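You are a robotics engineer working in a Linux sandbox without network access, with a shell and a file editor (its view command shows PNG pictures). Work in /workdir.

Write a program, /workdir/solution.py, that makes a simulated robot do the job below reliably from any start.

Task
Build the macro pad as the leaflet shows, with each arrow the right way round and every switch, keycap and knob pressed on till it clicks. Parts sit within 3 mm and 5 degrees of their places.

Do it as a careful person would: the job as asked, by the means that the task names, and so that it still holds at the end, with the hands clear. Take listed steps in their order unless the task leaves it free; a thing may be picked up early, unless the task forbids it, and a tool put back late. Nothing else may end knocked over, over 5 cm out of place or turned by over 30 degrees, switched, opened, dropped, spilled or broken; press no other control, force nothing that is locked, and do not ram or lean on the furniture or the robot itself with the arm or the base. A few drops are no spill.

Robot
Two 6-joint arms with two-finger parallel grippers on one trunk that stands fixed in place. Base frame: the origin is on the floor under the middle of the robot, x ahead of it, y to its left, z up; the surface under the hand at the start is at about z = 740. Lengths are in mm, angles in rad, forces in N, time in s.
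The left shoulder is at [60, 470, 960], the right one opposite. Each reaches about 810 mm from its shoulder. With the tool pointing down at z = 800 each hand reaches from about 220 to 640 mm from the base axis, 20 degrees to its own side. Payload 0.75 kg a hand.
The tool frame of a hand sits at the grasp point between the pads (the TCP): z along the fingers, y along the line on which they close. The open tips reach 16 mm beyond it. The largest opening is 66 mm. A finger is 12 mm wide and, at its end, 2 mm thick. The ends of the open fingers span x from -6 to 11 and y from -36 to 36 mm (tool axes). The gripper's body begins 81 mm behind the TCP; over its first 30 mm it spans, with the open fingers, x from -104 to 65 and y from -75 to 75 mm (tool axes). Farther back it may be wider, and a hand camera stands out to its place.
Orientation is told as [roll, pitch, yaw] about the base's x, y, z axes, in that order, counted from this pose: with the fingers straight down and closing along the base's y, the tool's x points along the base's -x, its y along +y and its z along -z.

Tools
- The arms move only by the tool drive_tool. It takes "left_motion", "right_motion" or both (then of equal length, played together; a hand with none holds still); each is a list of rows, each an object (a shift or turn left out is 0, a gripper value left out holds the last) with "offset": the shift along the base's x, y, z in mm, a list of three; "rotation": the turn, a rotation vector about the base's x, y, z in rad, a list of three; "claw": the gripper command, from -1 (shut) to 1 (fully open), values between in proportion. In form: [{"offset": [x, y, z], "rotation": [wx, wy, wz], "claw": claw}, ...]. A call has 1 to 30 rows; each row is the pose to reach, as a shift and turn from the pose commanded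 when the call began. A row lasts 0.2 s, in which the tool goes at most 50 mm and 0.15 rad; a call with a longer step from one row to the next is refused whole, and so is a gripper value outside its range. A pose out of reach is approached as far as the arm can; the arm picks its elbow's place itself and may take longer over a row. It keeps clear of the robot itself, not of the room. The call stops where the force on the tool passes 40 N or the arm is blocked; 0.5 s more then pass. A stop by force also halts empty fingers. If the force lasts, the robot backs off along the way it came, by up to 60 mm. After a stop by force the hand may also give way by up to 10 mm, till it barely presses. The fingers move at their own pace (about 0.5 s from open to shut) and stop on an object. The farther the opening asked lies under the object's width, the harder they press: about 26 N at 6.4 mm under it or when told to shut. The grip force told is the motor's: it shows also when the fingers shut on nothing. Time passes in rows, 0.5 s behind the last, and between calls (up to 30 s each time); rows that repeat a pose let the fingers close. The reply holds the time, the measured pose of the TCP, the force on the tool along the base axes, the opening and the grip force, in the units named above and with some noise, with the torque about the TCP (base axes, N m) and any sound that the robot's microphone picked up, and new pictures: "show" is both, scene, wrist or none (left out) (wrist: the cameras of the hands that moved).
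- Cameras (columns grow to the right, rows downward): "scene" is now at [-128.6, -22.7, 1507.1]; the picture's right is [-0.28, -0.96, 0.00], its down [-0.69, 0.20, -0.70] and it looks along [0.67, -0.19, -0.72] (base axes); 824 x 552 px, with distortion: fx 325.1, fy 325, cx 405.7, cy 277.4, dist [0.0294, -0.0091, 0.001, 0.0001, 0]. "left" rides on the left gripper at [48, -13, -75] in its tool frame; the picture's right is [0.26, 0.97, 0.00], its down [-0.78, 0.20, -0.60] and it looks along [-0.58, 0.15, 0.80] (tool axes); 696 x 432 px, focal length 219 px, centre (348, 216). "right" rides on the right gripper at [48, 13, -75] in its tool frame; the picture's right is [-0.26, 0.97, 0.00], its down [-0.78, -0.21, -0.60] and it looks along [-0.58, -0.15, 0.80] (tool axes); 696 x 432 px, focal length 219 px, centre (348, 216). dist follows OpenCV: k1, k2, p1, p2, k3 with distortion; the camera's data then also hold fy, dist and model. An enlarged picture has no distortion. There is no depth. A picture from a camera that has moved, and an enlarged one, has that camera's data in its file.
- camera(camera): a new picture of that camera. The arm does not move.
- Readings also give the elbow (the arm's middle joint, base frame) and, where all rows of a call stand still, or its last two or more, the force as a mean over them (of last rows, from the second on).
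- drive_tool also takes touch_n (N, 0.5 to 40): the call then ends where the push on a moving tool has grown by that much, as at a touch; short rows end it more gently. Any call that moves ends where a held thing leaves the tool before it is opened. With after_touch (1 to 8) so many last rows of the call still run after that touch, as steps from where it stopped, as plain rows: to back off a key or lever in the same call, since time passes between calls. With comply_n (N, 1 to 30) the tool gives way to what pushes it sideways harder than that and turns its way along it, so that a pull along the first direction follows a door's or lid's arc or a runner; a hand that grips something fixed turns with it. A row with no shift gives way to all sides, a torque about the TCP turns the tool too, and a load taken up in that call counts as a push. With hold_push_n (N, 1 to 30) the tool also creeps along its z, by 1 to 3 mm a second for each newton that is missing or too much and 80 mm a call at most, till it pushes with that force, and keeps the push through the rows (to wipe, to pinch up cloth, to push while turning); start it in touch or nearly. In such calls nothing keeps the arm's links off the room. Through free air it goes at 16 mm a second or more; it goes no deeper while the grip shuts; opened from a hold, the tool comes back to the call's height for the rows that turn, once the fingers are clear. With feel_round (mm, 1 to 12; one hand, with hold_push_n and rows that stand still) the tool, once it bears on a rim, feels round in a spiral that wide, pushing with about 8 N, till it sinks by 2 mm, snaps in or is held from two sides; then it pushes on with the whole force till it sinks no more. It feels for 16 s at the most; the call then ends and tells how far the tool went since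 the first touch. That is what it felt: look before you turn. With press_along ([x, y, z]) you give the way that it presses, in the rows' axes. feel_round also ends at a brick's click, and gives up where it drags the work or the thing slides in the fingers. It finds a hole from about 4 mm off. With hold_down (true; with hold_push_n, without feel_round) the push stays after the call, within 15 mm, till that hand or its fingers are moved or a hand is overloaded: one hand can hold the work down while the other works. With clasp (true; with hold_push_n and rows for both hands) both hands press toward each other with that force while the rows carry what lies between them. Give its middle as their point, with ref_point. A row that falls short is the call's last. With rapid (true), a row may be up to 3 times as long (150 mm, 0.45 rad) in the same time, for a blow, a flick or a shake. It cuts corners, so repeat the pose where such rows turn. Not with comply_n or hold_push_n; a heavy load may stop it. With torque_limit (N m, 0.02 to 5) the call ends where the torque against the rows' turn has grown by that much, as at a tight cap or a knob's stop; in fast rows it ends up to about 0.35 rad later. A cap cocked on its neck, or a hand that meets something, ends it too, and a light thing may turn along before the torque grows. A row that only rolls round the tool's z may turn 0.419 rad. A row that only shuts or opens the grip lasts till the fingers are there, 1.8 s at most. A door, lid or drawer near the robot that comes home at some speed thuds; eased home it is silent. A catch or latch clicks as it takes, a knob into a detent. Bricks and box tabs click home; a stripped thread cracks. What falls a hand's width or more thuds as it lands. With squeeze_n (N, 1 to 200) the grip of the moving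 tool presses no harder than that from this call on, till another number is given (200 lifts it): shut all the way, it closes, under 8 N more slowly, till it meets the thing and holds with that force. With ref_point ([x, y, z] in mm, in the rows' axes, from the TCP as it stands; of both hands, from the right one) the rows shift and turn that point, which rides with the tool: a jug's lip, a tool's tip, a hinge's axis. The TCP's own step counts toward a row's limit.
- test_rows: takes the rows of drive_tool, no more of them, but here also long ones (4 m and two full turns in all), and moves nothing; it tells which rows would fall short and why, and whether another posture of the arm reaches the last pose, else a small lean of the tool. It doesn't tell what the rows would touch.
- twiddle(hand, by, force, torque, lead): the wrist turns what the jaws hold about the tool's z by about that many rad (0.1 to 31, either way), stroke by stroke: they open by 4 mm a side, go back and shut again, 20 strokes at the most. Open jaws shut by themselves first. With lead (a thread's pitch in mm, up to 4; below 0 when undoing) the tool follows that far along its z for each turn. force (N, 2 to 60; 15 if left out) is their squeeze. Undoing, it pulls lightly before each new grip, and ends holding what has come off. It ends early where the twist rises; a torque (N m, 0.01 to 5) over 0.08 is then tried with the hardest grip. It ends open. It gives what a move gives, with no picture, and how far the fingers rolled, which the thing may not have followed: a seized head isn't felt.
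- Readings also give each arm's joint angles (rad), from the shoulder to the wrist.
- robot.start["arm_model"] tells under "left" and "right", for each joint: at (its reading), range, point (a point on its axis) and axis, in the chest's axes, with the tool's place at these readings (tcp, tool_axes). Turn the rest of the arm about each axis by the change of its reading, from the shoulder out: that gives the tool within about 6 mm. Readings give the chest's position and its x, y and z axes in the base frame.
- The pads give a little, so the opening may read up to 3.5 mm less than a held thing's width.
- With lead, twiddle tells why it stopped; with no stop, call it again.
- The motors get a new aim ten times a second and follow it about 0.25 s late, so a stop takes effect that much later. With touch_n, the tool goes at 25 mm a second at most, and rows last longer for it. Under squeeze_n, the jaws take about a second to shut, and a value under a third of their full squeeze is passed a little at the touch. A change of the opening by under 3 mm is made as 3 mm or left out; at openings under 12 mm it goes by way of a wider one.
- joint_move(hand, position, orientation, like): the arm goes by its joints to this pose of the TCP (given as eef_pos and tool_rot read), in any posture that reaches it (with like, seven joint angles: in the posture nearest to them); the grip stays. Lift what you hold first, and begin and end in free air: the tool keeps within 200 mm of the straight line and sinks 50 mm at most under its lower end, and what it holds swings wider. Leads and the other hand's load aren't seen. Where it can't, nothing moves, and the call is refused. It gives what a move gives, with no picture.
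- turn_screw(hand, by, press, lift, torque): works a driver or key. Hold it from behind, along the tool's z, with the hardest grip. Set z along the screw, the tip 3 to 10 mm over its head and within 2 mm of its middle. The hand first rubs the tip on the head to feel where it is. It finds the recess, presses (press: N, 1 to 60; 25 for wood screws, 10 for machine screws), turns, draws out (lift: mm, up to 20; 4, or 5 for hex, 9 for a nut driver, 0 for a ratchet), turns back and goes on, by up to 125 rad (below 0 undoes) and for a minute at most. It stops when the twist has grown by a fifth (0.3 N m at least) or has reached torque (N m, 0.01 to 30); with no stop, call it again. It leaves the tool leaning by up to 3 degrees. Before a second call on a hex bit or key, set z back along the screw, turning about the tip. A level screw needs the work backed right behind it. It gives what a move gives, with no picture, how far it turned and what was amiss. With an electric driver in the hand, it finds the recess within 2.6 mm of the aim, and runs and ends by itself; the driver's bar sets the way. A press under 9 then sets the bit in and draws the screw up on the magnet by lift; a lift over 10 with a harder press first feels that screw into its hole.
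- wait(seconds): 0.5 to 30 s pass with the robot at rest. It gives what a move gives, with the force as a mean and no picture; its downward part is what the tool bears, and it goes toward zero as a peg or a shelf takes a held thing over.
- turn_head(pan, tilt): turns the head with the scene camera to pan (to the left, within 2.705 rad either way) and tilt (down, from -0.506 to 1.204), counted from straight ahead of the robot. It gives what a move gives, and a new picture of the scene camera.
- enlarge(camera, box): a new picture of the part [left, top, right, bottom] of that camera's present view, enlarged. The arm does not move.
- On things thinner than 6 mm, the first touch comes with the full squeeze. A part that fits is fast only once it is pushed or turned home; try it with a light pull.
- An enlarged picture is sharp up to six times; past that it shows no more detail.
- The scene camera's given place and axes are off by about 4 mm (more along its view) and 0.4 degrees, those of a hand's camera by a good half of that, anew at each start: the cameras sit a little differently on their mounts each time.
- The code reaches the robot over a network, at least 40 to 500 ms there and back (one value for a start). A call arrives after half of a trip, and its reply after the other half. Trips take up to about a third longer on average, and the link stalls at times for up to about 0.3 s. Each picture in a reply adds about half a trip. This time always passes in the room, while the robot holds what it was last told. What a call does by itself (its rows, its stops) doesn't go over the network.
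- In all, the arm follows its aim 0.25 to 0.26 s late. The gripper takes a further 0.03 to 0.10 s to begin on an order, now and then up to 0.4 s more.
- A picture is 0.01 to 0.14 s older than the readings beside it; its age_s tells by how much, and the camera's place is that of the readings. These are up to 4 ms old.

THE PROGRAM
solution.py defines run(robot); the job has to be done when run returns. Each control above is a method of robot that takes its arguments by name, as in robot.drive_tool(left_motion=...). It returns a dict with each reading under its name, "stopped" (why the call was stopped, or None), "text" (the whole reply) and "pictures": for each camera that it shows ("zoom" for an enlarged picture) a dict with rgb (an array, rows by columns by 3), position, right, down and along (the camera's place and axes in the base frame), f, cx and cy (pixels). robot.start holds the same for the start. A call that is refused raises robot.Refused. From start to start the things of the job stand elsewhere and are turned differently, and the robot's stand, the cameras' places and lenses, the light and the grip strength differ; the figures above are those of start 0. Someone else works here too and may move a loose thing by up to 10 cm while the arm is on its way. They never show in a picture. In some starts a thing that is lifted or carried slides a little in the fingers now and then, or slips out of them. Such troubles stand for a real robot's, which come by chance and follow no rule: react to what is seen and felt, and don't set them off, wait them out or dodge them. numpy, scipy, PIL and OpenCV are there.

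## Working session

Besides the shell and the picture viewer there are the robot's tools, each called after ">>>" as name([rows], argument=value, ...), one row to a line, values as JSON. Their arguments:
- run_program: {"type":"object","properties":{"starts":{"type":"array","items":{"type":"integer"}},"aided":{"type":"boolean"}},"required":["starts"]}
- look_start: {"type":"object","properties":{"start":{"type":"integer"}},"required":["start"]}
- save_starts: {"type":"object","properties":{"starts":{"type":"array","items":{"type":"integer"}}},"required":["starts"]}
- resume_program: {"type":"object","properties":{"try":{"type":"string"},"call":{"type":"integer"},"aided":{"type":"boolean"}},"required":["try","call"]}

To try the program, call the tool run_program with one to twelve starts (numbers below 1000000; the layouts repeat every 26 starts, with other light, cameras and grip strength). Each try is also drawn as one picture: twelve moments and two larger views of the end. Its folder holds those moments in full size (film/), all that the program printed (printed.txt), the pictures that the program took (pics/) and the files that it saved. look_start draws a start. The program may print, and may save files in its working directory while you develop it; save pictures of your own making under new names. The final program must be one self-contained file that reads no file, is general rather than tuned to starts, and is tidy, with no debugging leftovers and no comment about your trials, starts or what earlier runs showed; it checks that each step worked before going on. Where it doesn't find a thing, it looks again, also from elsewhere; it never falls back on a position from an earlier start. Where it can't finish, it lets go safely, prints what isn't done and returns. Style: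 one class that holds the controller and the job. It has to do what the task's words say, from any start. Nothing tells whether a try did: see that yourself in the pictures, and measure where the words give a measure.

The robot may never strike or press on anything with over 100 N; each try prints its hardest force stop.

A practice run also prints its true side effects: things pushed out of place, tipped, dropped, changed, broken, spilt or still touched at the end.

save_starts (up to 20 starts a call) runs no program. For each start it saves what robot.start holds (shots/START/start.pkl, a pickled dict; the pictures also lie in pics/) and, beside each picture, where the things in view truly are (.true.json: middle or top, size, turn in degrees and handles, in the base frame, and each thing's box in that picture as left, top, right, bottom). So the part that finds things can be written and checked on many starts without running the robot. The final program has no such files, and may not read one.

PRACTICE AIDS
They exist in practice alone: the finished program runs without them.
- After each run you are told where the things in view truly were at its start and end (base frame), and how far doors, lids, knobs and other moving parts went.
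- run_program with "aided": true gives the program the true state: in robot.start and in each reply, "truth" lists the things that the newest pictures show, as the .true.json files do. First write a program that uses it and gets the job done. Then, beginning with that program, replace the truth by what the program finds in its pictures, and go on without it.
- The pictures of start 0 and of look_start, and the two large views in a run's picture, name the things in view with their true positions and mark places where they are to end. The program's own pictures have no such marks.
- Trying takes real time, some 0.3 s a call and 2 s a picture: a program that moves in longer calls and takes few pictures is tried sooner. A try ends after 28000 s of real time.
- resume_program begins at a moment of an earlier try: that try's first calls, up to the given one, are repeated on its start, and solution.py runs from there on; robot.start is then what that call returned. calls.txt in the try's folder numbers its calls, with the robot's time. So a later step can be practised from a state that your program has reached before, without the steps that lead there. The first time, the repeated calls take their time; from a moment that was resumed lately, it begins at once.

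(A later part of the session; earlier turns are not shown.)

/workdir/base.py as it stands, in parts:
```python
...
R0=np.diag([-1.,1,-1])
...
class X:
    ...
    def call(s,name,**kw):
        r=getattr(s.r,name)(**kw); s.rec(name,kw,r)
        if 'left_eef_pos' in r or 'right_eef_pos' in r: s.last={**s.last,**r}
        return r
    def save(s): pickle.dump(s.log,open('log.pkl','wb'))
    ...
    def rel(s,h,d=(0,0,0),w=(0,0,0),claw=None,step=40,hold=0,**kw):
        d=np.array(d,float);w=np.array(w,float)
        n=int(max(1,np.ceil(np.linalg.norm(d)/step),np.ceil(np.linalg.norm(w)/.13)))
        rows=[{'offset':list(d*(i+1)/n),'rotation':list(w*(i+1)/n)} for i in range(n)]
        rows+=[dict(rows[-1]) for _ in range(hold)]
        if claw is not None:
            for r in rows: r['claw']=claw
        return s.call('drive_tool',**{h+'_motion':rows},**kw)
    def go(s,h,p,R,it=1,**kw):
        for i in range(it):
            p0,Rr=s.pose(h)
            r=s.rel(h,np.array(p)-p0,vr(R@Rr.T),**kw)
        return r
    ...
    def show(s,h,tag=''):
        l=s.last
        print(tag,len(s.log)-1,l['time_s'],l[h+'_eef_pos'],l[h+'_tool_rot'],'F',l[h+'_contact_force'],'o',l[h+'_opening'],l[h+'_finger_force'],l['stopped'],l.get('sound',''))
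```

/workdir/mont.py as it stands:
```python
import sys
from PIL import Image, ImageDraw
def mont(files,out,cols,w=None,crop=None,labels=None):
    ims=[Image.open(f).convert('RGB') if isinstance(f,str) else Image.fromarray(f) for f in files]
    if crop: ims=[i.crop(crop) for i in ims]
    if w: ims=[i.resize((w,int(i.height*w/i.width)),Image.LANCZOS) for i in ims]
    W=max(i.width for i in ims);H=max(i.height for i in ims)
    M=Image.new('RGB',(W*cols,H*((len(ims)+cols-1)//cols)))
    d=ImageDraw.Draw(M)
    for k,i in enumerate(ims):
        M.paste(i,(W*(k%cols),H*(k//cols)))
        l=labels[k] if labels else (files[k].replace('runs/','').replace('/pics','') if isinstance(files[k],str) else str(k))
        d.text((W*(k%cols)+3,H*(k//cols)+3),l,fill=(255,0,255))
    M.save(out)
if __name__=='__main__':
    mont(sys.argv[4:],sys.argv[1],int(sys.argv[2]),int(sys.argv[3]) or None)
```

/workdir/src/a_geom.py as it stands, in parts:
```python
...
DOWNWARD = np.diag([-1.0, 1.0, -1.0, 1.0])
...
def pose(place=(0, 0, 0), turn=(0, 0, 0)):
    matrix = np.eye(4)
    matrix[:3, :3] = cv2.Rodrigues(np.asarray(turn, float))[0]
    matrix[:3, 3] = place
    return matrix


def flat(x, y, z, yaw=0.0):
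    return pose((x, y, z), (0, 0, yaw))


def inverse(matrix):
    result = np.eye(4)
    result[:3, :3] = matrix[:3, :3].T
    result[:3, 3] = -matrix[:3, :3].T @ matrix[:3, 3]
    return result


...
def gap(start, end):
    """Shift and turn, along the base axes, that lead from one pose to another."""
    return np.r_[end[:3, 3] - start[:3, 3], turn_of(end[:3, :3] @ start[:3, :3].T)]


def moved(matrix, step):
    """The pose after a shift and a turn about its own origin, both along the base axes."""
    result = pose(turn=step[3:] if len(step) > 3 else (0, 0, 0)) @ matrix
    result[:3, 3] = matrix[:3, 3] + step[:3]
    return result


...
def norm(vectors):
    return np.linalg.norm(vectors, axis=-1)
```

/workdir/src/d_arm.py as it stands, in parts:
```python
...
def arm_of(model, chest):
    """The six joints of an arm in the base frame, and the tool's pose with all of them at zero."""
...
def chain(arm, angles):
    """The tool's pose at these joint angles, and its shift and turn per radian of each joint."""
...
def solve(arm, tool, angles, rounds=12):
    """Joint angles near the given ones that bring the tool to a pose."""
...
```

```bash
cd /workdir && cat src/a_geom.py src/b_shapes.py
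```

```text
"""Builds the macro pad of the leaflet: board, plate, six switches, six keycaps, two knobs.

Lengths are in mm, angles in rad. A pose is a 4 x 4 matrix. A part's frame has its origin in the middle of its
underside, x to the leaflet's right, y to the leaflet's back and z up.
"""
import itertools
from types import SimpleNamespace as Record

import cv2
import numpy as np
from scipy.spatial import ConvexHull
from scipy.spatial.transform import Rotation

TABLE = 740.0
UP = np.array([0.0, 0.0, 1.0])
DOWNWARD = np.diag([-1.0, 1.0, -1.0, 1.0])


# ---------------------------------------------------------------- poses

def pose(place=(0, 0, 0), turn=(0, 0, 0)):
    matrix = np.eye(4)
    matrix[:3, :3] = cv2.Rodrigues(np.asarray(turn, float))[0]
    matrix[:3, 3] = place
    return matrix


def flat(x, y, z, yaw=0.0):
    return pose((x, y, z), (0, 0, yaw))


def inverse(matrix):
    result = np.eye(4)
    result[:3, :3] = matrix[:3, :3].T
    result[:3, 3] = -matrix[:3, :3].T @ matrix[:3, 3]
    return result


def apply(matrix, points):
    return np.asarray(points, float) @ matrix[:3, :3].T + matrix[:3, 3]


def turn_of(matrix):
    return Rotation.from_matrix(matrix[:3, :3]).as_rotvec()


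def yaw_of(matrix):
    return np.arctan2(matrix[1, 0] - matrix[0, 1], matrix[0, 0] + matrix[1, 1])


def tilt_of(matrix):
    return np.arccos(np.clip(matrix[2, 2], -1, 1))


def gap(start, end):
    """Shift and turn, along the base axes, that lead from one pose to another."""
    return np.r_[end[:3, 3] - start[:3, 3], turn_of(end[:3, :3] @ start[:3, :3].T)]


def moved(matrix, step):
    """The pose after a shift and a turn about its own origin, both along the base axes."""
    result = pose(turn=step[3:] if len(step) > 3 else (0, 0, 0)) @ matrix
    result[:3, 3] = matrix[:3, 3] + step[:3]
    return result


def wrap(angle, period=2 * np.pi):
    return (angle + period / 2) % period - period / 2


def norm(vectors):
    return np.linalg.norm(vectors, axis=-1)


# ---------------------------------------------------------------- shapes of the parts

CAP_TINTS = {"red": (1.45, 0.0), "orange": (0.7, -1.0), "yellow": (0.17, -1.6),
             "green": (-0.75, -0.62), "blue": (-0.9, 0.6), "purple": (0.6, 0.95)}
CUE_WEIGHTS = {"white": (0, 0.3, 0.7), "dark": (-0.4, -0.4, -0.2), "light": (0.3, 0.3, 0.4), "stem": (1.4, -0.7, -0.7),
               "navy": (-1, 0, 1), "board": (-1, 1, 0), "stripe": (0.7, 0, 0.3), "gold": (0.5, 0.5, -1)}
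CUES = ["any", *CUE_WEIGHTS, *CAP_TINTS]

D = dict(k0=-46., kp=25., ky=13.5, nx=40., ny=13.5, hole=14.5, nhole=14., pw=124., ph=56., pt=5.,
         bt=2., sq=14., eb=12., eh=5., sd=6., st=18.6,
         cw=138.6, ch=70.6, cz=20.6, fz=11.9, iw=124.6, ih=56.6, cham=2., chz=2., notch=15., barw=29.7, bary=39.8, barz=11.9,
         lw=14., lz=5., fw=15.6, ft=1., uw=13.5, uz=11.5, ur=1., sw=4., sa=1.2, sz=15.4,
         capb=18., capt=15.8, caph=11.2, capr=2.4, cape=.9, capz=2., tri0=4., tri1=4., triw=4.4, dot=3.3, sqm=3.2,
         kd=19., kh=15.6, ke=.7)


def rectangle(width, depth, z, x=0.0, y=0.0):
    return np.array([[x + sx * width / 2, y + sy * depth / 2, z] for sx, sy in ((-1, -1), (1, -1), (1, 1), (-1, 1))])


def block(width, depth, bottom, top, x=0.0, y=0.0):
    return np.r_[rectangle(width, depth, bottom, x, y), rectangle(width, depth, top, x, y)]


def circle(radius, z, x=0.0, y=0.0, count=32):
    angles = np.arange(count) * 2 * np.pi / count
    return np.c_[x + radius * np.cos(angles), y + radius * np.sin(angles), np.full(count, z)]


def rounded(width, radius, z):
    angles = np.arange(4)[:, None] * np.pi / 2 + np.linspace(0, np.pi / 2, 4)
    middles = (width / 2 - radius) * np.array([[1, 1], [-1, 1], [-1, -1], [1, -1]])
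    rim = middles[:, None] + radius * np.stack([np.cos(angles), np.sin(angles)], -1)
    return np.c_[rim.reshape(-1, 2), np.full(16, z)]


def planes_of(corners, margin=-0.12):
    planes = np.unique(ConvexHull(corners).equations.round(4), axis=0)
    return planes - [0, 0, 0, margin]


def make_shape(solids=(), outlines=(), loops=(), strokes=()):
    """Solids screen what is behind them; outlines of convex bodies, closed loops and open strokes are the edges."""
    corners, lines, hulls = [], [], []
    for kind, items in (("outline", outlines), ("loop", loops), ("stroke", strokes)):
        for points, cue in items:
            members = np.arange(len(points)) + len(corners)
            corners.extend(points)
            if kind == "outline":
                hulls.append((members, CUES.index(cue)))
            else:
                pairs = list(zip(members, np.roll(members, -1)))
                lines.extend((a, b, CUES.index(cue)) for a, b in (pairs if kind == "loop" else pairs[:-1]))
    return Record(corners=np.array(corners, float), lines=np.array(lines, int).reshape(-1, 3), outlines=hulls,
                  solids=[planes_of(points) for points in solids])


def key_spots(d):
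    return [(d['k0'] + d['kp'] * i, s * d['ky']) for s in (1, -1) for i in range(3)]


def plate_shape(d):
    body = block(d['pw'], d['ph'], 0, d['pt'])
    holes = [rectangle(d['hole'], d['hole'], d['pt'], *s) for s in key_spots(d)]
    holes += [rectangle(d['nhole'], d['nhole'], d['pt'], d['nx'], s * d['ny']) for s in (1, -1)]
    return make_shape([body], [], [(body[4:], "white")] + [(hole[::-1], "white") for hole in holes])


def board_shape(d):
    body = block(d['pw'], d['ph'], 0, d['bt'])
    cans = [block(d['eb'], d['eb'], d['bt'], d['bt'] + d['eh'], d['nx'], s * d['ny']) for s in (1, -1)]
    shafts = [np.r_[circle(d['sd'] / 2, d['bt'], d['nx'], s * d['ny'], 12), circle(d['sd'] / 2, d['st'], d['nx'], s * d['ny'], 12)] for s in (1, -1)]
    return make_shape([body] + cans + shafts, [(body, "board")] + [(s, "any") for s in shafts],
                      [(rectangle(d['sq'], d['sq'], d['bt'], *s), "stripe") for s in key_spots(d)]
                      + [(can[4:], "any") for can in cans] + [(s[12:], "any") for s in shafts])


def case_shape(d):
    X, Y, Z, F, x, y, c, n = d['cw'] / 2, d['ch'] / 2, d['cz'], d['fz'], d['iw'] / 2, d['ih'] / 2, d['cham'], d['notch']
    low = Z - d['chz']
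    solids = [block(2 * X, 2 * Y, 0, F), block(2 * d['barw'], d['bary'] - Y, 0, d['barz'], 0, -(Y + d['bary']) / 2)]
    strokes = []
    for sx in (1, -1):
        solids.append(np.array([[sx * a, b, z] for b in (-Y, Y) for a, z in ((X, F), (X, Z), (x + c, Z), (x, low), (x, F))]))
        strokes += [([[sx * X, -sx * Y, Z], [sx * X, sx * Y, Z]], "any"), ([[sx * (x + c), -y - c, Z], [sx * (x + c), y + c, Z]], "any"),
                    ([[sx * x, -y, low], [sx * x, y, low]], "any"), ([[sx * x, -y, F], [sx * x, y, F]], "any"),
                    ([[sx * X, -sx * Y, 0], [sx * X, sx * Y, 0]], "dark")]
        for sy in (1, -1):
            profile = ((Y, F), (Y, Z), (y + c, Z), (y, low), (y, F))
            solids.append(np.array([[sx * a, sy * b, z] for a in (n, X) for b, z in profile]))
            strokes += [([[sx * n, sy * b, z] for b, z in profile], "any"), ([[sx * X, sy * Y, 0], [sx * X, sy * Y, Z]], "any")]
            strokes += [([[sx * n, sy * b, z], [sx * a, sy * b, z]], "any") for a, b, z in ((X, Y, Z), (x, y, low), (x, y, F))]
    strokes += [([[n, Y, F], [-n, Y, F]], "navy"), ([[-n, -Y, F], [n, -Y, F]], "navy"),
                ([[X, Y, 0], [-X, Y, 0]], "dark"), ([[-X, -Y, 0], [X, -Y, 0]], "dark")]
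    return make_shape(solids, [(solids[1], "gold")], [], strokes)


def switch_shape(d):
    foot = np.r_[rounded(d['lw'], .5, 0), rounded(d['lw'], .5, d['lz'])]
    top = d['lz'] + d['ft']
    flange = block(d['fw'], d['fw'], d['lz'], top)
    housing = np.r_[rounded(d['uw'], d['ur'], top), rounded(d['uw'], d['ur'], d['uz'] - d['ur']), rounded(d['uw'] - .6 * d['ur'], .7 * d['ur'], d['uz'] - .3 * d['ur']), rounded(d['uw'] - 2 * d['ur'], .05, d['uz'])]
    arms = [block(d['sw'], d['sa'], d['uz'], d['sz']), block(d['sa'], d['sw'], d['uz'], d['sz'])]
    return make_shape([foot, flange, housing] + arms, [(foot, "dark"), (flange, "dark"), (housing, "any")] + [(arm, "stem") for arm in arms])


def cap_shape(d, colour, mark):
    e = d['cape']
    body = np.r_[rounded(d['capb'], d['capr'], 0), rounded(d['capb'], d['capr'], d['capz']), rounded(d['capt'], d['capr'], d['caph'] - e), rounded(d['capt'] - 2 * e, d['capr'] - e, d['caph'])]
    if mark == "dot":
        loop = (circle(d['dot'], d['caph']), "white")
    elif mark == "square":
        loop = (rectangle(2 * d['sqm'], 2 * d['sqm'], d['caph']), "dark")
    else:
        loop = (apply(flat(0, 0, d['caph'], mark), [[d['tri1'], 0, 0], [-d['tri0'], d['triw'], 0], [-d['tri0'], -d['triw'], 0]]), "white")
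    return make_shape([body], [(body, colour)], [loop])


def knob_shape(d):
    r, h, e = d['kd'] / 2, d['kh'], d['ke']
    body = np.r_[circle(r, 0), circle(r, h - e), circle(r - .3 * e, h - .3 * e), circle(r - e, h)]
    return make_shape([body], [(body, "any")], [(circle(r - e, h), "any")])
```

```bash
cd /workdir && cat src/c_fit.py src/d_arm.py dev.py base.py e4.py
```

```text
# ---------------------------------------------------------------- pictures and edge fitting

def view_of(picture):
    frame = np.eye(4)
    frame[:3, :3] = Rotation.from_matrix(np.c_[picture["right"], picture["down"], picture["along"]]).as_matrix()
    frame[:3, 3] = picture["position"]
    return Record(rgb=np.asarray(picture["rgb"]), frame=frame, f=float(picture["f"]),
                  middle=np.array([picture["cx"], picture["cy"]]) - 0.5, cues={}, screens=[])


def project(view, points):
    local = (np.asarray(points, float) - view.frame[:3, 3]) @ view.frame[:3, :3]
    return view.f * local[..., :2] / np.maximum(local[..., 2:], 1.0) + view.middle


def rays(view, pixels):
    pixels = np.asarray(pixels, float)
    return np.concatenate([(pixels - view.middle) / view.f, np.ones_like(pixels[..., :1])], -1) @ view.frame[:3, :3].T


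def on_level(view, pixels, height):
    ray = rays(view, pixels)
    return view.frame[:3, 3] + ray * ((height - view.frame[2, 3]) / np.minimum(ray[..., 2:], -1e-3))


def inside(view, pixels, margin=0):
    rows, columns = view.rgb.shape[:2]
    return np.all((pixels >= margin) & (pixels <= [columns - 1 - margin, rows - 1 - margin]), axis=-1)


def hidden(points, eye, solids):
    """Which points are screened from the eye by one of the convex solids (given by their planes)."""
    result = np.zeros(len(points), bool)
    for planes in solids:
        start = points @ planes[:, :3].T + planes[:, 3]
        slope = (planes[:, :3] @ eye + planes[:, 3]) - start
        cross = -start / np.where(np.abs(slope) < 1e-9, 1e-9, slope)
        enter = np.where(slope < 0, cross, 0).max(1)
        leave = np.where(slope >= 0, cross, 1).min(1)
        result |= np.maximum(enter, 0) < leave
    return result


def placed(solids, frame):
    back = inverse(frame)
    return [planes @ back for planes in solids]


def edge_points(view, shape, frame, spacing):
    """Visible points on a shape's edges, about `spacing` pixels apart; an edge's cue is higher on its left."""
    world = apply(frame, shape.corners)
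    pixels = project(view, world)
    chains = [(shape.lines[:, :2], shape.lines[:, 2])] if len(shape.lines) else []
    for members, cue in shape.outlines:
        ring = members[cv2.convexHull(pixels[members].astype(np.float32), clockwise=True, returnPoints=False)[:, 0]]
        chains.append((np.c_[ring, np.roll(ring, -1)], np.full(len(ring), cue)))
    ends, cues = (np.concatenate(column) for column in zip(*chains))
    along = pixels[ends[:, 1]] - pixels[ends[:, 0]]
    length = np.minimum(norm(along), 2000)
    total = np.cumsum(length)
    marks = np.arange(spacing / 2, total[-1], spacing)
    which = np.searchsorted(total, marks)
    share = 1 - (total[which] - marks) / length[which]
    ends, cues, along = ends[which], cues[which], along[which]
    local = shape.corners[ends[:, 0]] * (1 - share[:, None]) + shape.corners[ends[:, 1]] * share[:, None]
    world = apply(frame, local)
    eye = view.frame[:3, 3]
    keep = inside(view, project(view, world), 3) & ((world - eye) @ view.frame[:3, 2] > 20)
    keep[keep] = ~hidden(local[keep], apply(inverse(frame), eye), shape.solids)
    keep[keep] = ~hidden(world[keep], eye, view.screens)
    normal = np.c_[along[:, 1], -along[:, 0]] / norm(along)[:, None]
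    return Record(local=local[keep], normal=normal[keep], cues=cues[keep], ends=ends[keep], share=share[keep])


def cue_image(view, cue, blur):
    """The picture as one cue sees it, in logarithmic units so that the light's strength drops out."""
    name = "any" if CUES[cue] == "any" else CUES[cue]
    if (name, blur) not in view.cues:
        smooth = cv2.GaussianBlur(view.rgb.astype(np.float32), (0, 0), blur)
        view.cues[name, blur] = cue_value(name, np.log(smooth + 14))
    return view.cues[name, blur]


def cue_value(name, logs):
    if name == "any":
        return logs
    if name in CAP_TINTS:
        tint = np.stack([logs[..., 0] - logs[..., 1], logs[..., 2] - logs[..., 1]], -1)
        return -np.minimum(norm(tint - np.float32(CAP_TINTS[name])), 0.9)
    return logs @ np.float32(CUE_WEIGHTS[name])


def responses(view, pixels, normal, cues, offsets, blur):
    """Edge strength at the given offsets along each point's normal."""
    result = np.zeros((len(pixels), len(offsets)), np.float32)
    tangent = np.c_[-normal[:, 1], normal[:, 0]]
    half = max(1.0, blur)
    for cue in np.unique(cues):
        group = cues == cue
        image = cue_image(view, cue, blur)

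        def profile(shift):
            line = pixels[group, None] + (offsets + shift)[None, :, None] * normal[group, None]
            spots = [(line + side * tangent[group, None]).astype(np.float32) for side in (-1.5 * half, 0, 1.5 * half)]
            return sum(cv2.remap(image, spot, None, cv2.INTER_LINEAR, borderMode=cv2.BORDER_REPLICATE)
                       for spot in spots) / 3

        if CUES[cue] == "stripe":
            wide = 1.5 * half + 1
            result[group] = profile(0) - np.maximum(profile(wide), profile(-wide))
        elif CUES[cue] == "any":
            result[group] = 0.6 * norm(profile(half) - profile(-half))
        else:
            result[group] = profile(half) - profile(-half)
    return result


def find_edges(view, shape, frame, reach, spacing):
    """For each visible edge point, the four best edges of the picture within `reach` pixels along its normal."""
    points = edge_points(view, shape, frame, spacing)
    points.pixels = project(view, apply(frame, points.local))
    blur = 0.8 if reach < 7 else 1.5
    step = blur / 1.6
    offsets = step * np.arange(-int(reach / step) - 1, int(reach / step) + 2)
    strength = responses(view, points.pixels, points.normal, points.cues, offsets, blur)
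    before, here, after = strength[:, :-2], strength[:, 1:-1], strength[:, 2:]
    peaks = np.where((here >= before) & (here > after) & (here > 0.02), here, 0)
    fine = offsets[1:-1] + step * 0.5 * (after - before) / np.maximum(2 * here - before - after, 1e-6)
    best = np.argsort(-peaks, axis=1)[:, :4]
    peaks = np.take_along_axis(peaks, best, 1)
    points.offsets = np.where(peaks > 0, np.take_along_axis(fine, best, 1), 99.0)
    points.merit = peaks / (peaks + 0.08) * np.sqrt(peaks / np.maximum(peaks[:, :1], 1e-6))
    return points


def match(view, points, frame, width):
    """Distance of each point to the edge that suits it best, and a weight that fades with that distance."""
    shift = np.sum((project(view, apply(frame, points.local)) - points.pixels) * points.normal, 1)
    misses = points.offsets - shift[:, None]
    weights = points.merit / (1 + (misses / width) ** 2) ** 2
    best = np.argmax(weights, 1)[:, None]
    return np.take_along_axis(misses, best, 1)[:, 0], np.take_along_axis(weights, best, 1)[:, 0]


def pixel_slopes(view, points, frame):
    """How each point moves along its normal with a shift and a turn of the frame."""
    world = apply(frame, points.local)
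    local = (world - view.frame[:3, 3]) @ view.frame[:3, :3]
    depth = local[:, 2:]
    slope = np.c_[points.normal, -np.sum(points.normal * local[:, :2] / depth, 1)] * view.f / depth
    slope = slope @ view.frame[:3, :3].T
    return np.c_[slope, np.cross(world - frame[:3, 3], slope)]


def fit(views, shape, start, spread, reaches=(12, 6, 3), prior=None):
    """Refines a pose on the edges in some views. `spread` is the prior's covariance, or its six deviations."""
    spread = np.asarray(spread, float)
    stiffness = np.linalg.inv(spread) if spread.ndim == 2 else np.diag(spread ** -2.0)
    prior = start if prior is None else prior
    frame, system = start, stiffness
    for reach in reaches:
        found = [find_edges(view, shape, frame, reach, 4.0) for view in views]
        for width in np.geomspace(reach / 2, max(reach / 5, 0.9), 5):
            system, pull = stiffness.copy(), stiffness @ gap(frame, prior)
            for view, points in zip(views, found):
                miss, weight = match(view, points, frame, width)
                slopes = pixel_slopes(view, points, frame)
                weighted = slopes.T * (weight / (4 + 2 * width ** 2))
                system += weighted @ slopes
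                pull += weighted @ miss
            frame = moved(frame, np.linalg.solve(system, pull))
    weights = np.concatenate([match(view, points, frame, 2.0)[1] for view, points in zip(views, found)])
    return Record(frame=frame, score=float(weights.mean()) if len(weights) > 12 else 0.0, count=len(weights),
                  spread=np.linalg.inv(system))


def search(view, shape, starts, reach, coarse=3, keep=3):
    """Slides the edges of each starting pose over the picture; gives the best few poses, shifted sideways."""
    small = shrunk(view, coarse)
    span = int(reach / coarse) + 1
    size = 2 * span + 1
    results = []
    for start in starts:
        points = edge_points(small, shape, start, 3.0)
        if len(points.cues) < 12:
            continue
        pixels = np.rint(project(small, apply(start, points.local))).astype(int)
        sectors = np.rint(np.arctan2(points.normal[:, 1], points.normal[:, 0]) * 8 / np.pi).astype(int) % 16
        votes = np.zeros((size, size), np.float32)
        for (column, row), cue, sector in zip(pixels, points.cues, sectors):
            votes += edge_map(small, cue, sector, span)[row:row + size, column:column + size]
        _, top, _, spot = cv2.minMaxLoc(votes)
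        depth = (start[:3, 3] - view.frame[:3, 3]) @ view.frame[:3, 2]
        shift = view.frame[:3, :2] @ (np.array(spot) - span) * depth / small.f
        results.append((top / (len(pixels) + 10), moved(start, shift)))
    return [frame for _, frame in sorted(results, key=lambda result: -result[0])[:keep]]


def shrunk(view, factor):
    if ("shrunk", factor) not in view.cues:
        rgb = cv2.resize(view.rgb, None, fx=1 / factor, fy=1 / factor, interpolation=cv2.INTER_AREA)
        view.cues["shrunk", factor] = Record(rgb=rgb, frame=view.frame, f=view.f / factor, cues={},
                                             middle=(view.middle + 0.5) / factor - 0.5)
    small = view.cues["shrunk", factor]
    small.screens = view.screens
    return small


def edge_map(view, cue, sector, border):
    """How well each pixel suits an edge of this cue whose normal points into one of 16 sectors."""
    key = ("map", cue, sector, border)
    if key not in view.cues:
        image = cue_image(view, cue, 0.7)
        right, down = np.cos(sector * np.pi / 8), np.sin(sector * np.pi / 8)
        slope_right, slope_down = (cv2.Sobel(image, cv2.CV_32F, *order) / 4 for order in ((1, 0), (0, 1)))
        across, along = right * slope_right + down * slope_down, right * slope_down - down * slope_right
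        if CUES[cue] == "any":
            strength = 0.6 * (norm(across) - norm(along))
        elif CUES[cue] == "stripe":
            strength = 2 * (image - cv2.GaussianBlur(image, (0, 0), 2))
        else:
            strength = across - np.abs(along)
        strength = np.maximum(strength, 0)
        merit = cv2.GaussianBlur(cv2.dilate(strength / (strength + 0.15), np.ones((2, 2))), (0, 0), 0.7)
        view.cues[key] = np.pad(merit.astype(np.float32), border)
    return view.cues[key]


# ---------------------------------------------------------------- the arms' kinematics

def arm_of(model, chest):
    """The six joints of an arm in the base frame, and the tool's pose with all of them at zero."""
    used = [index for index, (low, high) in enumerate(model["range"]) if high > low]
    points, axes = apply(chest, model["point"])[used], np.array(model["axis"])[used] @ chest[:3, :3].T
    tool = np.eye(4)
    tool[:3, :3] = Rotation.from_matrix(np.array(model["tool_axes"]).T).as_matrix()
    tool[:3, 3] = model["tcp"]
    return Record(used=used, points=points, axes=axes / norm(axes)[:, None], tool=chest @ tool,
                  at=np.array(model["at"])[used], limits=np.array(model["range"])[used])


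def chain(arm, angles):
    """The tool's pose at these joint angles, and its shift and turn per radian of each joint."""
    frame, points, axes = np.eye(4), [], []
    for point, axis, angle in zip(arm.points, arm.axes, angles - arm.at):
        points.append(apply(frame, point))
        axes.append(frame[:3, :3] @ axis)
        turn = pose(turn=axis * angle)
        turn[:3, 3] = point - turn[:3, :3] @ point
        frame = frame @ turn
    tool = frame @ arm.tool
    return tool, np.c_[np.cross(axes, tool[:3, 3] - points), axes].T


def solve(arm, tool, angles, rounds=12):
    """Joint angles near the given ones that bring the tool to a pose."""
    scale = np.array([1, 1, 1, 200, 200, 200.0])
    for _ in range(rounds):
        reached, slopes = chain(arm, angles)
        slopes = slopes * scale[:, None]
        step = np.linalg.solve(slopes.T @ slopes + 4 * np.eye(6), slopes.T @ (gap(reached, tool) * scale))
        angles = angles + step / max(1.0, np.abs(step).max() / 0.4)
        if np.abs(step).max() < 1e-5:
            break
    return angles
import json,glob,pickle,os,sys,numpy as np,cv2
from PIL import Image
from mont import mont
np.set_printoptions(precision=3,suppress=True,linewidth=170)
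for _f in sorted(glob.glob('/workdir/src/[a-e]_*.py')): exec(compile(open(_f).read(),_f,'exec'))
def load(f):
    j=json.load(open(f[:-4]+'.json')); j['rgb']=np.array(Image.open(f).convert('RGB')); return view_of(j)
def draw(view,shape,frame,img=None,col=(0,255,255),sp=5):
    img=view.rgb.copy() if img is None else img
    p=edge_points(view,shape,frame,sp)
    for u in project(view,apply(frame,p.local)): cv2.circle(img,(int(u[0]*16),int(u[1]*16)),12,col,-1,cv2.LINE_AA,4)
    return img
import numpy as np, pickle, cv2
from scipy.spatial.transform import Rotation as Rot
R0=np.diag([-1.,1,-1])
def rv(v): return Rot.from_rotvec(v).as_matrix()
def vr(R): return Rot.from_matrix(R).as_rotvec()
def Rz(a): return rv([0,0,a])
def Ry(a): return rv([0,a,0])
def Rx(a): return rv([a,0,0])
class X:
    def __init__(s,robot):
        s.r=robot; s.last=robot.start; s.log=[]; s.rec('start',{},robot.start)
    def rec(s,name,kw,r):
        d={k:v for k,v in r.items() if k!='pictures'}
        d['pictures']={c:{a:b for a,b in p.items() if a!='rgb'} for c,p in r.get('pictures',{}).items()}
        s.log.append((name,kw,d))
    def call(s,name,**kw):
        r=getattr(s.r,name)(**kw); s.rec(name,kw,r)
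        if 'left_eef_pos' in r or 'right_eef_pos' in r: s.last={**s.last,**r}
        return r
    def save(s): pickle.dump(s.log,open('log.pkl','wb'))
    def pose(s,h):
        return np.array(s.last[h+'_eef_pos']),Rot.from_euler('xyz',s.last[h+'_tool_rot']).as_matrix()@R0
    def rel(s,h,d=(0,0,0),w=(0,0,0),claw=None,step=40,hold=0,**kw):
        d=np.array(d,float);w=np.array(w,float)
        n=int(max(1,np.ceil(np.linalg.norm(d)/step),np.ceil(np.linalg.norm(w)/.13)))
        rows=[{'offset':list(d*(i+1)/n),'rotation':list(w*(i+1)/n)} for i in range(n)]
        rows+=[dict(rows[-1]) for _ in range(hold)]
        if claw is not None:
            for r in rows: r['claw']=claw
        return s.call('drive_tool',**{h+'_motion':rows},**kw)
    def go(s,h,p,R,it=1,**kw):
        for i in range(it):
            p0,Rr=s.pose(h)
            r=s.rel(h,np.array(p)-p0,vr(R@Rr.T),**kw)
        return r
    def zoom(s,h,P,w,asp=.62):
        p,R=s.pose(h); sg=-1 if h=='left' else 1
        C=p+R@[48,13*sg,-75]
        a=R@[-.58,-.15*sg,.8];ri=R@[-.26*sg,.97,0];dn=np.cross(a,ri)
        d=np.array(P)-C
        u=348+219*d@ri/(d@a);v=216+219*d@dn/(d@a)
        u=np.clip(u,w,696-w);v=np.clip(v,w*asp,432-w*asp)
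        return s.call('enlarge',camera=h,box=[int(u-w),int(v-w*asp),int(u+w),int(v+w*asp)])
    def show(s,h,tag=''):
        l=s.last
        print(tag,len(s.log)-1,l['time_s'],l[h+'_eef_pos'],l[h+'_tool_rot'],'F',l[h+'_contact_force'],'o',l[h+'_opening'],l[h+'_finger_force'],l['stopped'],l.get('sound',''))
def rpose(d,h):
    T=np.eye(4);T[:3,:3]=Rotation.from_euler('xyz',d[h+'_tool_rot']).as_matrix();T=T@DOWNWARD;T[:3,3]=d[h+'_eef_pos'];return T
def run(robot):
    x=X(robot);st=robot.start
    ch=np.eye(4);ch[:3,:3]=np.array(st['chest axes']).T;ch[:3,3]=st['chest position']
    x.go('right',[280,-400,1000],R0)
    h='left';arm=arm_of(st['arm_model'][h],ch)
    C=rpose(st,h);C[:3,:3]=DOWNWARD[:3,:3]
    def send(Ts,**kw):
        nonlocal C
        rows=[{'offset':list(gap(C,T)[:3]),'rotation':list(gap(C,T)[3:])} for T in Ts]
        r=x.call('drive_tool',**{h+'_motion':rows},**kw);C=Ts[-1];return rpose(r,h)
    def to(T):
        g=gap(C,T);n=int(max(norm(g[:3])/40,norm(g[3:])/.13))+1
        return send([moved(C,g*(i+1)/n) for i in range(n)]+[T])
    band=np.array([.003,.015,.011,.008,.008,.007])
    for P,tilt in (((400,100,850),0),((420,0,850),-.25)):
        az=np.arctan2(P[1]-470,P[0]-60)
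        G=flat(*P,az)@pose(turn=(0,tilt,0))@DOWNWARD
        to(moved(G,[0,0,30]))
        q=solve(arm,G,np.array(x.last[h+'_joint angles'])[arm.used]);J=chain(arm,q)[1]
        dn=np.linalg.solve(J,[0,0,-1,0,0,0]);print('q',q.round(2),'down',(dn*1000).round(2))
        sg=np.where(np.abs(dn)>1e-5,np.sign(dn),1)
        Z=flat(0,0,0,-az)[:3,:3]
        def err(T,G): g=gap(G,T);return np.r_[Z@g[:3],Z@g[3:]*57.3].round(1)
        for mode in('ilc','dither'):
            b=np.zeros(6)
            for k in range(7):
                if k==4: G=moved(G,[.7,.5,0]);q=solve(arm,G,q)
                base=chain(arm,q)[0]
                F=lambda dq:chain(arm,q+dq)[0]@inverse(base)@G
                if mode=='ilc': Ts=[F(b-sg*band*w) for w in(3.5,3.5,2.5,1.6,.8,.3,0,0)]
                else: Ts=[F(b+sg*band*w) for w in(2.6,-2.3,2,-1.7,1.4,-1.1,.8,-.5,0,0)]
                T=send(Ts);e1=err(T,G)
                T2=rpose(x.call('wait',seconds=1),h)
                print(mode,k,e1,'after wait',err(T2,G)[:3])
                b-=np.linalg.solve(J,gap(G,T2))*(1 if k<2 else .7)
            for k in range(1,6):
                G2=moved(G,[0,0,-1.5*k]);T=send([moved(F(b),[0,0,-1.5*k])]*2);print('   down',k,err(T,G2),x.last[h+'_contact_force'])
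    to(flat(330,60,860,0)@DOWNWARD)
    for c in(1,0,-.55,-1):
        x.rel(h,claw=c,hold=3);x.show(h)
        x.call('camera',camera=h)
        x.call('enlarge',camera=h,box=[240,130,440,254])
    x.rel(h,claw=-.4,hold=3)
    to(flat(380,0,900,0)@DOWNWARD)
    x.call('turn_head',pan=0,tilt=.87)
    x.call('enlarge',camera='scene',box=[340,200,472,288])
    to(flat(380,0,900,-1.57)@DOWNWARD)
    x.call('enlarge',camera='scene',box=[340,200,472,288])
    x.save()
```

```bash
cd /workdir && cat > e4.py <<'EOF'
def rpose(d,h):
    T=np.eye(4);T[:3,:3]=Rotation.from_euler('xyz',d[h+'_tool_rot']).as_matrix();T=T@DOWNWARD;T[:3,3]=d[h+'_eef_pos'];return T
def run(robot):
    x=X(robot);st=robot.start
    ch=np.eye(4);ch[:3,:3]=np.array(st['chest axes']).T;ch[:3,3]=st['chest position']
    x.go('right',[280,-400,1000],R0)
    h='left';arm=arm_of(st['arm_model'][h],ch)
    C=rpose(st,h);C[:3,:3]=DOWNWARD[:3,:3]
    def send(Ts,**kw):
        nonlocal C
        out=[];P=C
        for T in Ts:
            g=gap(P,T);n=int(max(norm(g[:3])/45,norm(g[3:])/.14))+1
            out+=[moved(P,g*(i+1)/n) for i in range(n)];P=T
        while out:
            part,out=out[:30],out[30:]
            rows=[{'offset':list(gap(C,T)[:3]),'rotation':list(gap(C,T)[3:])} for T in part]
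            r=x.call('drive_tool',**{h+'_motion':rows},**kw);C=part[-1]
        return rpose(r,h)
    def to(T): return send([T,T])
    band=np.array([.003,.015,.011,.008,.008,.007])
    for P,tilt in (((400,100,850),0),((420,0,850),-.25)):
        az=np.arctan2(P[1]-470,P[0]-60)
        G=flat(*P,az)@pose(turn=(0,tilt,0))@DOWNWARD
        to(moved(G,[0,0,30]))
        q=solve(arm,G,np.array(x.last[h+'_joint angles'])[arm.used]);J=chain(arm,q)[1]
        dn=np.linalg.solve(J,[0,0,-1,0,0,0]);print('q',q.round(2),'down',(dn*1000).round(2))
        sg=np.where(np.abs(dn)>1e-5,np.sign(dn),1)
        Z=flat(0,0,0,-az)[:3,:3]
        def err(T,G): g=gap(G,T);return np.r_[Z@g[:3],Z@g[3:]*57.3].round(1)
        for mode in('ilc','dither'):
            b=np.zeros(6)
            for k in range(7):
                if k==4: G=moved(G,[.7,.5,0]);q=solve(arm,G,q)
                base=chain(arm,q)[0]
                F=lambda dq:chain(arm,q+dq)[0]@inverse(base)@G
                if mode=='ilc': Ts=[F(b-sg*band*w) for w in(3.5,3.5,2.5,1.6,.8,.3,0,0)]
                else: Ts=[F(b+sg*band*w) for w in(2.,-1.8,1.6,-1.4,1.2,-1.,.8,-.5,0,0)]
                T=send(Ts);e1=err(T,G)
                T2=rpose(x.call('wait',seconds=1),h)
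                print(mode,k,e1,'after wait',err(T2,G)[:3])
                b-=np.linalg.solve(J,gap(G,T2))*(1 if k<2 else .7)
            for k in range(1,6):
                G2=moved(G,[0,0,-1.5*k]);T=send([moved(F(b),[0,0,-1.5*k])]*2);print('   down',k,err(T,G2),x.last[h+'_contact_force'])
    to(flat(330,60,860,0)@DOWNWARD)
    for c in(1,0,-.55,-1):
        x.rel(h,claw=c,hold=3);x.show(h)
        x.call('camera',camera=h)
        x.call('enlarge',camera=h,box=[240,130,440,254])
    x.rel(h,claw=-.4,hold=3)
    to(flat(380,0,900,0)@DOWNWARD)
    x.call('turn_head',pan=0,tilt=.87)
    x.call('enlarge',camera='scene',box=[340,200,472,288])
    to(flat(380,0,900,-1.57)@DOWNWARD)
    x.call('enlarge',camera='scene',box=[340,200,472,288])
    x.save()
EOF
cat src/a_geom.py src/d_arm.py base.py e4.py > solution.py
```

```text
(no output)
```

>>> run_program(starts=[23], aided=true)

```text
start 23: the program ran to its end; ended at 161 s after 98 calls; force stops 0; side effects: none; picture: runs/012_start23/film.png
truly, at the start (base frame, mm): macro pad case middle [491.0, 7.0, 750.0], turned 156.0 degrees; keypad circuit board middle [447.0, -155.0, 749.0], turned 117.0 degrees; switch plate middle [316.0, -57.0, 756.0], turned -94.0 degrees; key switch middle [397.0, 175.0, 748.0], turned -63.0 degrees; red keycap middle [529.0, -95.0, 746.0], turned -104.0 degrees; key switch middle [422.0, 121.0, 748.0], turned -62.0 degrees; orange keycap middle [473.0, -109.0, 746.0], turned 34.0 degrees; key switch middle [562.0, 172.0, 748.0], turned -69.0 degrees; yellow keycap middle [599.0, -191.0, 746.0], turned 62.0 degrees; key switch middle [593.0, 121.0, 748.0], turned -62.0 degrees; green keycap middle [346.0, -146.0, 746.0], turned -1.0 degrees; key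 switch middle [420.0, 220.0, 748.0], turned -60.0 degrees; blue keycap middle [390.0, -99.0, 746.0], turned -121.0 degrees; key switch middle [541.0, 122.0, 748.0], turned -112.0 degrees; purple keycap middle [392.0, -180.0, 746.0], turned 50.0 degrees; gold knob middle [635.0, 110.0, 748.0], turned 78.0 degrees
truly, at the end (base frame, mm): macro pad case middle [491.0, 7.0, 750.0], turned 156.0 degrees; keypad circuit board middle [447.0, -155.0, 749.0], turned 117.0 degrees; switch plate middle [316.0, -57.0, 756.0], turned -94.0 degrees; key switch middle [397.0, 175.0, 748.0], turned -63.0 degrees; red keycap middle [529.0, -95.0, 746.0], turned -104.0 degrees; key switch middle [422.0, 121.0, 748.0], turned -62.0 degrees; orange keycap middle [473.0, -109.0, 746.0], turned 34.0 degrees; key switch middle [562.0, 172.0, 748.0], turned -69.0 degrees; yellow keycap middle [599.0, -191.0, 746.0], turned 62.0 degrees; key switch middle [593.0, 121.0, 748.0], turned -62.0 degrees; green keycap middle [346.0, -146.0, 746.0], turned -1.0 degrees; key switch middle [420.0, 220.0, 748.0], turned -60.0 degrees; blue keycap middle [390.0, -99.0, 746.0], turned -121.0 degrees; key switch middle [541.0, 122.0, 748.0], turned -112.0 degrees; purple keycap middle [392.0, -180.0, 746.0], turned 50.0 degrees; gold knob middle [635.0, 110.0, 748.0], turned 78.0 degrees
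ter wait [1.1 0.  1.8]
dither 4 [-1.2 -0.8 -0.9  0.1  0.1  0. ] after wait [-1.1 -0.8 -0.6]
dither 5 [ 0.2 -0.3  1.5 -0.2 -0.1 -0.2] after wait [ 0.2 -0.3  1.6]
dither 6 [ 1.   0.7 -0.5  0.  -0.2  0.1] after wait [ 0.7  0.7 -0.8]
   down 1 [ 0.1  0.1  0.9 -0.2 -0.1  0.1] [-0.4, 0.6, -0.9]
   down 2 [ 0.1  0.   2.4 -0.2 -0.1  0.1] [-0.1, -0.8, 0.5]
   down 3 [ 0.2  0.1  4.  -0.2 -0.1  0.1] [0.4, 0.5, -0.7]
   down 4 [ 1.2 -0.   5.4 -0.2 -0.4  0.1] [1.0, -1.4, 0.2]
   down 5 [ 1.1  0.   6.8 -0.2 -0.4  0.1] [0.3, 0.5, 0.5]
q [ 0.92  0.79  1.07 -0.    1.03 -0.  ] down [ 0.    1.21  1.19 -0.   -2.4   0.  ]
ilc 0 [-0.9  2.1  3.4 -0.1  0.4 -0.4] after wait [-1.2  1.9  2.5]
ilc 1 [ 0.1 -0.5 -0.3  0.2  0.1  0.1] after wait [-0.1 -0.6 -0.8]
ilc 2 [ 0.2  0.2  1.1 -0.2 -0.1  0. ] after wait [-0.3  0.3  0.3]
ilc 3 [ 0.5 -0.3  0.5  0.1 -0.  -0. ] after wait [ 0.3 -0.3 -0.1]
ilc 4 [ 0.7  0.4  1.   0.1 -0.2 -0. ] after wait [0.4 0.3 0.2]
ilc 5 [-0.7 -0.1 -1.4 -0.1 -0.   0.1] after wait [-0.8 -0.2 -1.7]
ilc 6 [-0.1  1.2  2.3  0.1 -0.4 -0.3] after wait [-0.3  0.9  1.8]
   down 1 [-2.2  0.3 -3.9 -0.1  0.6  0.1] [-2.3, 3.4, 0.2]
   down 2 [-2.5  0.  -3.8 -0.1  0.7  0.1] [-3.0, 3.6, 0.3]
   down 3 [-2.5 -0.3 -2.7 -0.2  0.7  0.1] [-2.3, 3.5, 1.2]
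   down 4 [-1.1 -0.3 -1.1 -0.2  0.5  0.1] [0.4, 0.7, 1.2]
   down 5 [-0.7 -0.3 -1.1 -0.2  0.3  0.1] [-0.7, 2.0, 1.3]
dither 0 [-4.1  0.  -8.   0.   1.7 -0.2] after wait [-4.   0.  -7.8]
dither 1 [-0.8 -0.2 -2.9 -0.2  0.3 -0.3] after wait [-0.5 -0.2 -2.5]
dither 2 [ 1.1  0.   2.6  0.1 -0.2  0.2] after wait [1.6 0.1 2.7]
dither 3 [-1.9  1.2 -1.1  0.1  0.1 -0. ] after wait [-1.6  1.1 -0.7]
dither 4 [ 0.3  0.7  1.5  0.1 -0.1  0.1] after wait [0.3 0.6 1.8]
dither 5 [ 0.3 -1.6 -1.2 -0.3 -0.  -0. ] after wait [ 0.5 -1.6 -0.9]
dither 6 [ 0.3 -0.5 -1.  -0.1  0.1  0.1] after wait [ 0.3 -0.5 -0.9]
   down 1 [ 0.3 -0.3 -0.2 -0.2  0.1  0.1] [1.1, -1.7, 0.2]
   down 2 [ 0.3 -0.3  1.4 -0.1  0.1  0.1] [-0.3, 1.2, -0.3]
   down 3 [ 0.7 -0.3  2.7 -0.1 -0.2  0.2] [2.0, -1.4, -0.1]
   down 4 [ 1.  -0.7  4.3 -0.1 -0.4  0.1] [1.2, -2.0, -0.4]
   down 5 [ 0.9 -0.6  5.6 -0.1 -0.4  0.1] [-0.2, 0.5, 0.8]
 81 146.5 [330.0, 63.0, 849.3] [0.025, 0.012, -0.007] F [2.9, -2.8, -1.4] o 66.0 0.0 None 
 84 148.6 [329.0, 62.9, 849.7] [0.024, 0.016, -0.007] F [1.9, -2.5, -1.1] o 33.0 0.1 None 
 87 150.6 [328.6, 63.4, 849.6] [0.026, 0.017, -0.007] F [3.2, -4.8, 0.0] o 15.1 0.1 None 
 90 152.7 [328.5, 63.4, 849.9] [0.024, 0.018, -0.007] F [1.7, -3.5, -1.0] o 0.0 23.2 None
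```

```bash
cd /workdir && cat runs/012_start23/printed.txt | head -40; ls runs/012_start23/pics; python3 mont.py tmp/a.png 2 1400 runs/012_start23/pics/00[3-9]_*.png runs/012_start23/pics/01*.png
```

```text
q [ 0.83  0.64  1.33  0.    1.17 -0.  ] down [-0.    1.4   1.08  0.   -2.47 -0.  ]
ilc 0 [-0.9  1.   4.1 -0.2  0.4 -0.4] after wait [-0.7  0.7  3.4]
ilc 1 [-2.1  0.5 -2.9  0.1  0.4 -0.1] after wait [-2.   0.5 -3. ]
ilc 2 [ 1.3 -0.9  2.8  0.  -0.4  0.2] after wait [ 1.1 -1.   2.4]
ilc 3 [ 0.8  0.5  0.5 -0.1 -0.   0.2] after wait [0.6 0.5 0.1]
ilc 4 [ 0.2 -0.4  0.7 -0.1 -0.3 -0.1] after wait [-0.2 -0.4  0. ]
ilc 5 [ 0.4  0.   2.7  0.   0.  -0.1] after wait [ 0.2 -0.1  2.2]
ilc 6 [ 0.6  0.7  1.   0.1 -0.2  0. ] after wait [0.3 0.5 0.5]
   down 1 [-0.4  0.5 -0.6  0.1  0.   0. ] [0.4, -0.1, 0.7]
   down 2 [-0.9  0.4 -1.6 -0.   0.2  0. ] [-0.9, 1.2, 0.8]
   down 3 [-0.9  0.2 -0.9 -0.   0.3  0. ] [-0.7, 0.6, 1.1]
   down 4 [-0.7  0.1 -0.1 -0.   0.2  0. ] [0.5, 0.2, 0.8]
   down 5 [-0.   0.1  0.3 -0.   0.1  0. ] [-0.3, -0.2, 0.1]
dither 0 [-5.3 -0.2 -6.8 -0.2  1.8 -0.2] after wait [-5.  -0.1 -6.4]
dither 1 [ 0.2  0.4 -2.9  0.2  0.1 -0.1] after wait [ 0.3  0.3 -2.7]
dither 2 [ 0.7  0.3  1.6  0.  -0.2  0. ] after wait [0.9 0.3 2. ]
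dither 3 [ 1.1  0.1  1.6  0.  -0.2  0.1] after wait [1.1 0.  1.8]
dither 4 [-1.2 -0.8 -0.9  0.1  0.1  0. ] after wait [-1.1 -0.8 -0.6]
dither 5 [ 0.2 -0.3  1.5 -0.2 -0.1 -0.2] after wait [ 0.2 -0.3  1.6]
dither 6 [ 1.   0.7 -0.5  0.  -0.2  0.1] after wait [ 0.7  0.7 -0.8]
   down 1 [ 0.1  0.1  0.9 -0.2 -0.1  0.1] [-0.4, 0.6, -0.9]
   down 2 [ 0.1  0.   2.4 -0.2 -0.1  0.1] [-0.1, -0.8, 0.5]
   down 3 [ 0.2  0.1  4.  -0.2 -0.1  0.1] [0.4, 0.5, -0.7]
   down 4 [ 1.2 -0.   5.4 -0.2 -0.4  0.1] [1.0, -1.4, 0.2]
   down 5 [ 1.1  0.   6.8 -0.2 -0.4  0.1] [0.3, 0.5, 0.5]
q [ 0.92  0.79  1.07 -0.    1.03 -0.  ] down [ 0.    1.21  1.19 -0.   -2.4   0.  ]
ilc 0 [-0.9  2.1  3.4 -0.1  0.4 -0.4] after wait [-1.2  1.9  2.5]
ilc 1 [ 0.1 -0.5 -0.3  0.2  0.1  0.1] after wait [-0.1 -0.6 -0.8]
ilc 2 [ 0.2  0.2  1.1 -0.2 -0.1  0. ] after wait [-0.3  0.3  0.3]
ilc 3 [ 0.5 -0.3  0.5  0.1 -0.  -0. ] after wait [ 0.3 -0.3 -0.1]
ilc 4 [ 0.7  0.4  1.   0.1 -0.2 -0. ] after wait [0.4 0.3 0.2]
ilc 5 [-0.7 -0.1 -1.4 -0.1 -0.   0.1] after wait [-0.8 -0.2 -1.7]
ilc 6 [-0.1  1.2  2.3  0.1 -0.4 -0.3] after wait [-0.3  0.9  1.8]
   down 1 [-2.2  0.3 -3.9 -0.1  0.6  0.1] [-2.3, 3.4, 0.2]
   down 2 [-2.5  0.  -3.8 -0.1  0.7  0.1] [-3.0, 3.6, 0.3]
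   down 3 [-2.5 -0.3 -2.7 -0.2  0.7  0.1] [-2.3, 3.5, 1.2]
   down 4 [-1.1 -0.3 -1.1 -0.2  0.5  0.1] [0.4, 0.7, 1.2]
   down 5 [-0.7 -0.3 -1.1 -0.2  0.3  0.1] [-0.7, 2.0, 1.3]
dither 0 [-4.1  0.  -8.   0.   1.7 -0.2] after wait [-4.   0.  -7.8]
dither 1 [-0.8 -0.2 -2.9 -0.2  0.3 -0.3] after wait [-0.5 -0.2 -2.5]
000_left.json
000_left.png
000_right.json
000_right.png
000_scene.json
000_scene.png
105_left.json
105_left.png
106_zoom.json
106_zoom.png
108_left.json
108_left.png
109_zoom.json
109_zoom.png
111_left.json
111_left.png
112_zoom.json
112_zoom.png
114_left.json
114_left.png
115_zoom.json
115_zoom.png
119_scene.json
119_scene.png
120_zoom.json
120_zoom.png
122_zoom.json
122_zoom.pngTraceback (most recent call last):
  File "/workdir/mont.py", line 16, in <module>
    mont(sys.argv[4:],sys.argv[1],int(sys.argv[2]),int(sys.argv[3]) or None)
    ~~~~^^^^^^^^^^^^^^^^^^^^^^^^^^^^^^^^^^^^^^^^^^^^^^^^^^^^^^^^^^^^^^^^^^^^
  File "/workdir/mont.py", line 4, in mont
    ims=[Image.open(f).convert('RGB') if isinstance(f,str) else Image.fromarray(f) for f in files]
         ~~~~~~~~~~^^^
    fp = builtins.open(filename, "rb")
FileNotFoundError: [Errno 2] No such file or directory: 'runs/012_start23/pics/00[3-9]_*.png'
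```

View /workdir/tmp/a.png

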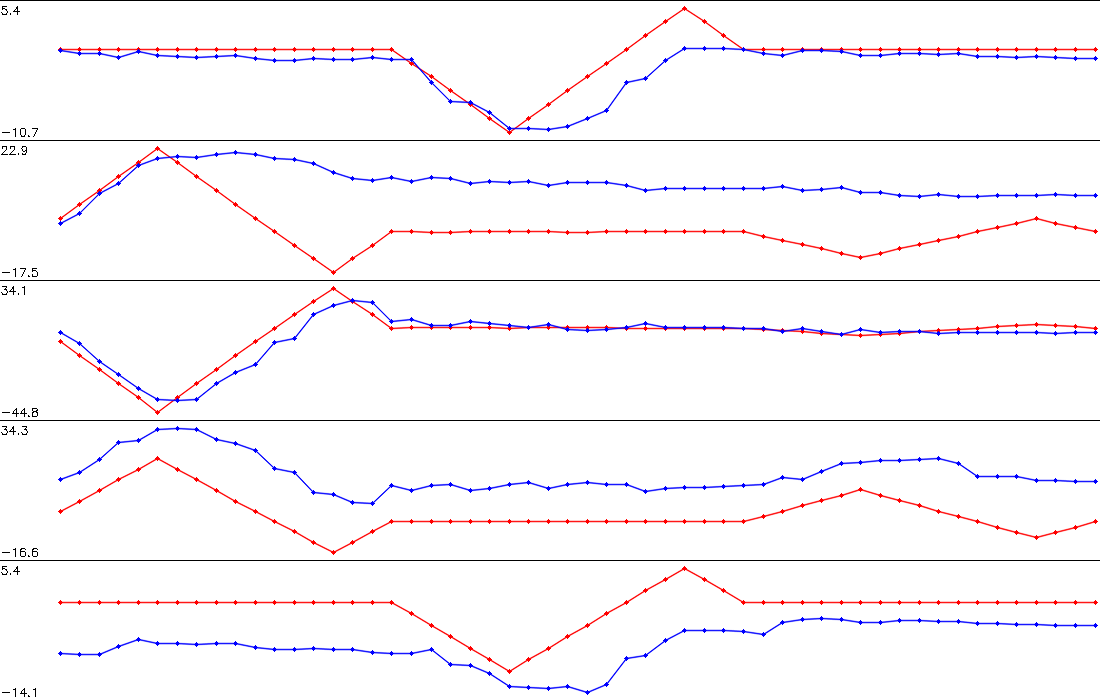

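```bash
cd /workdir && python3 mont.py tmp/a.png 2 700 runs/012_start23/pics/1{05,06,08,09,11,12,14,15,20,22}_*.png
```

```text
(no output)
```

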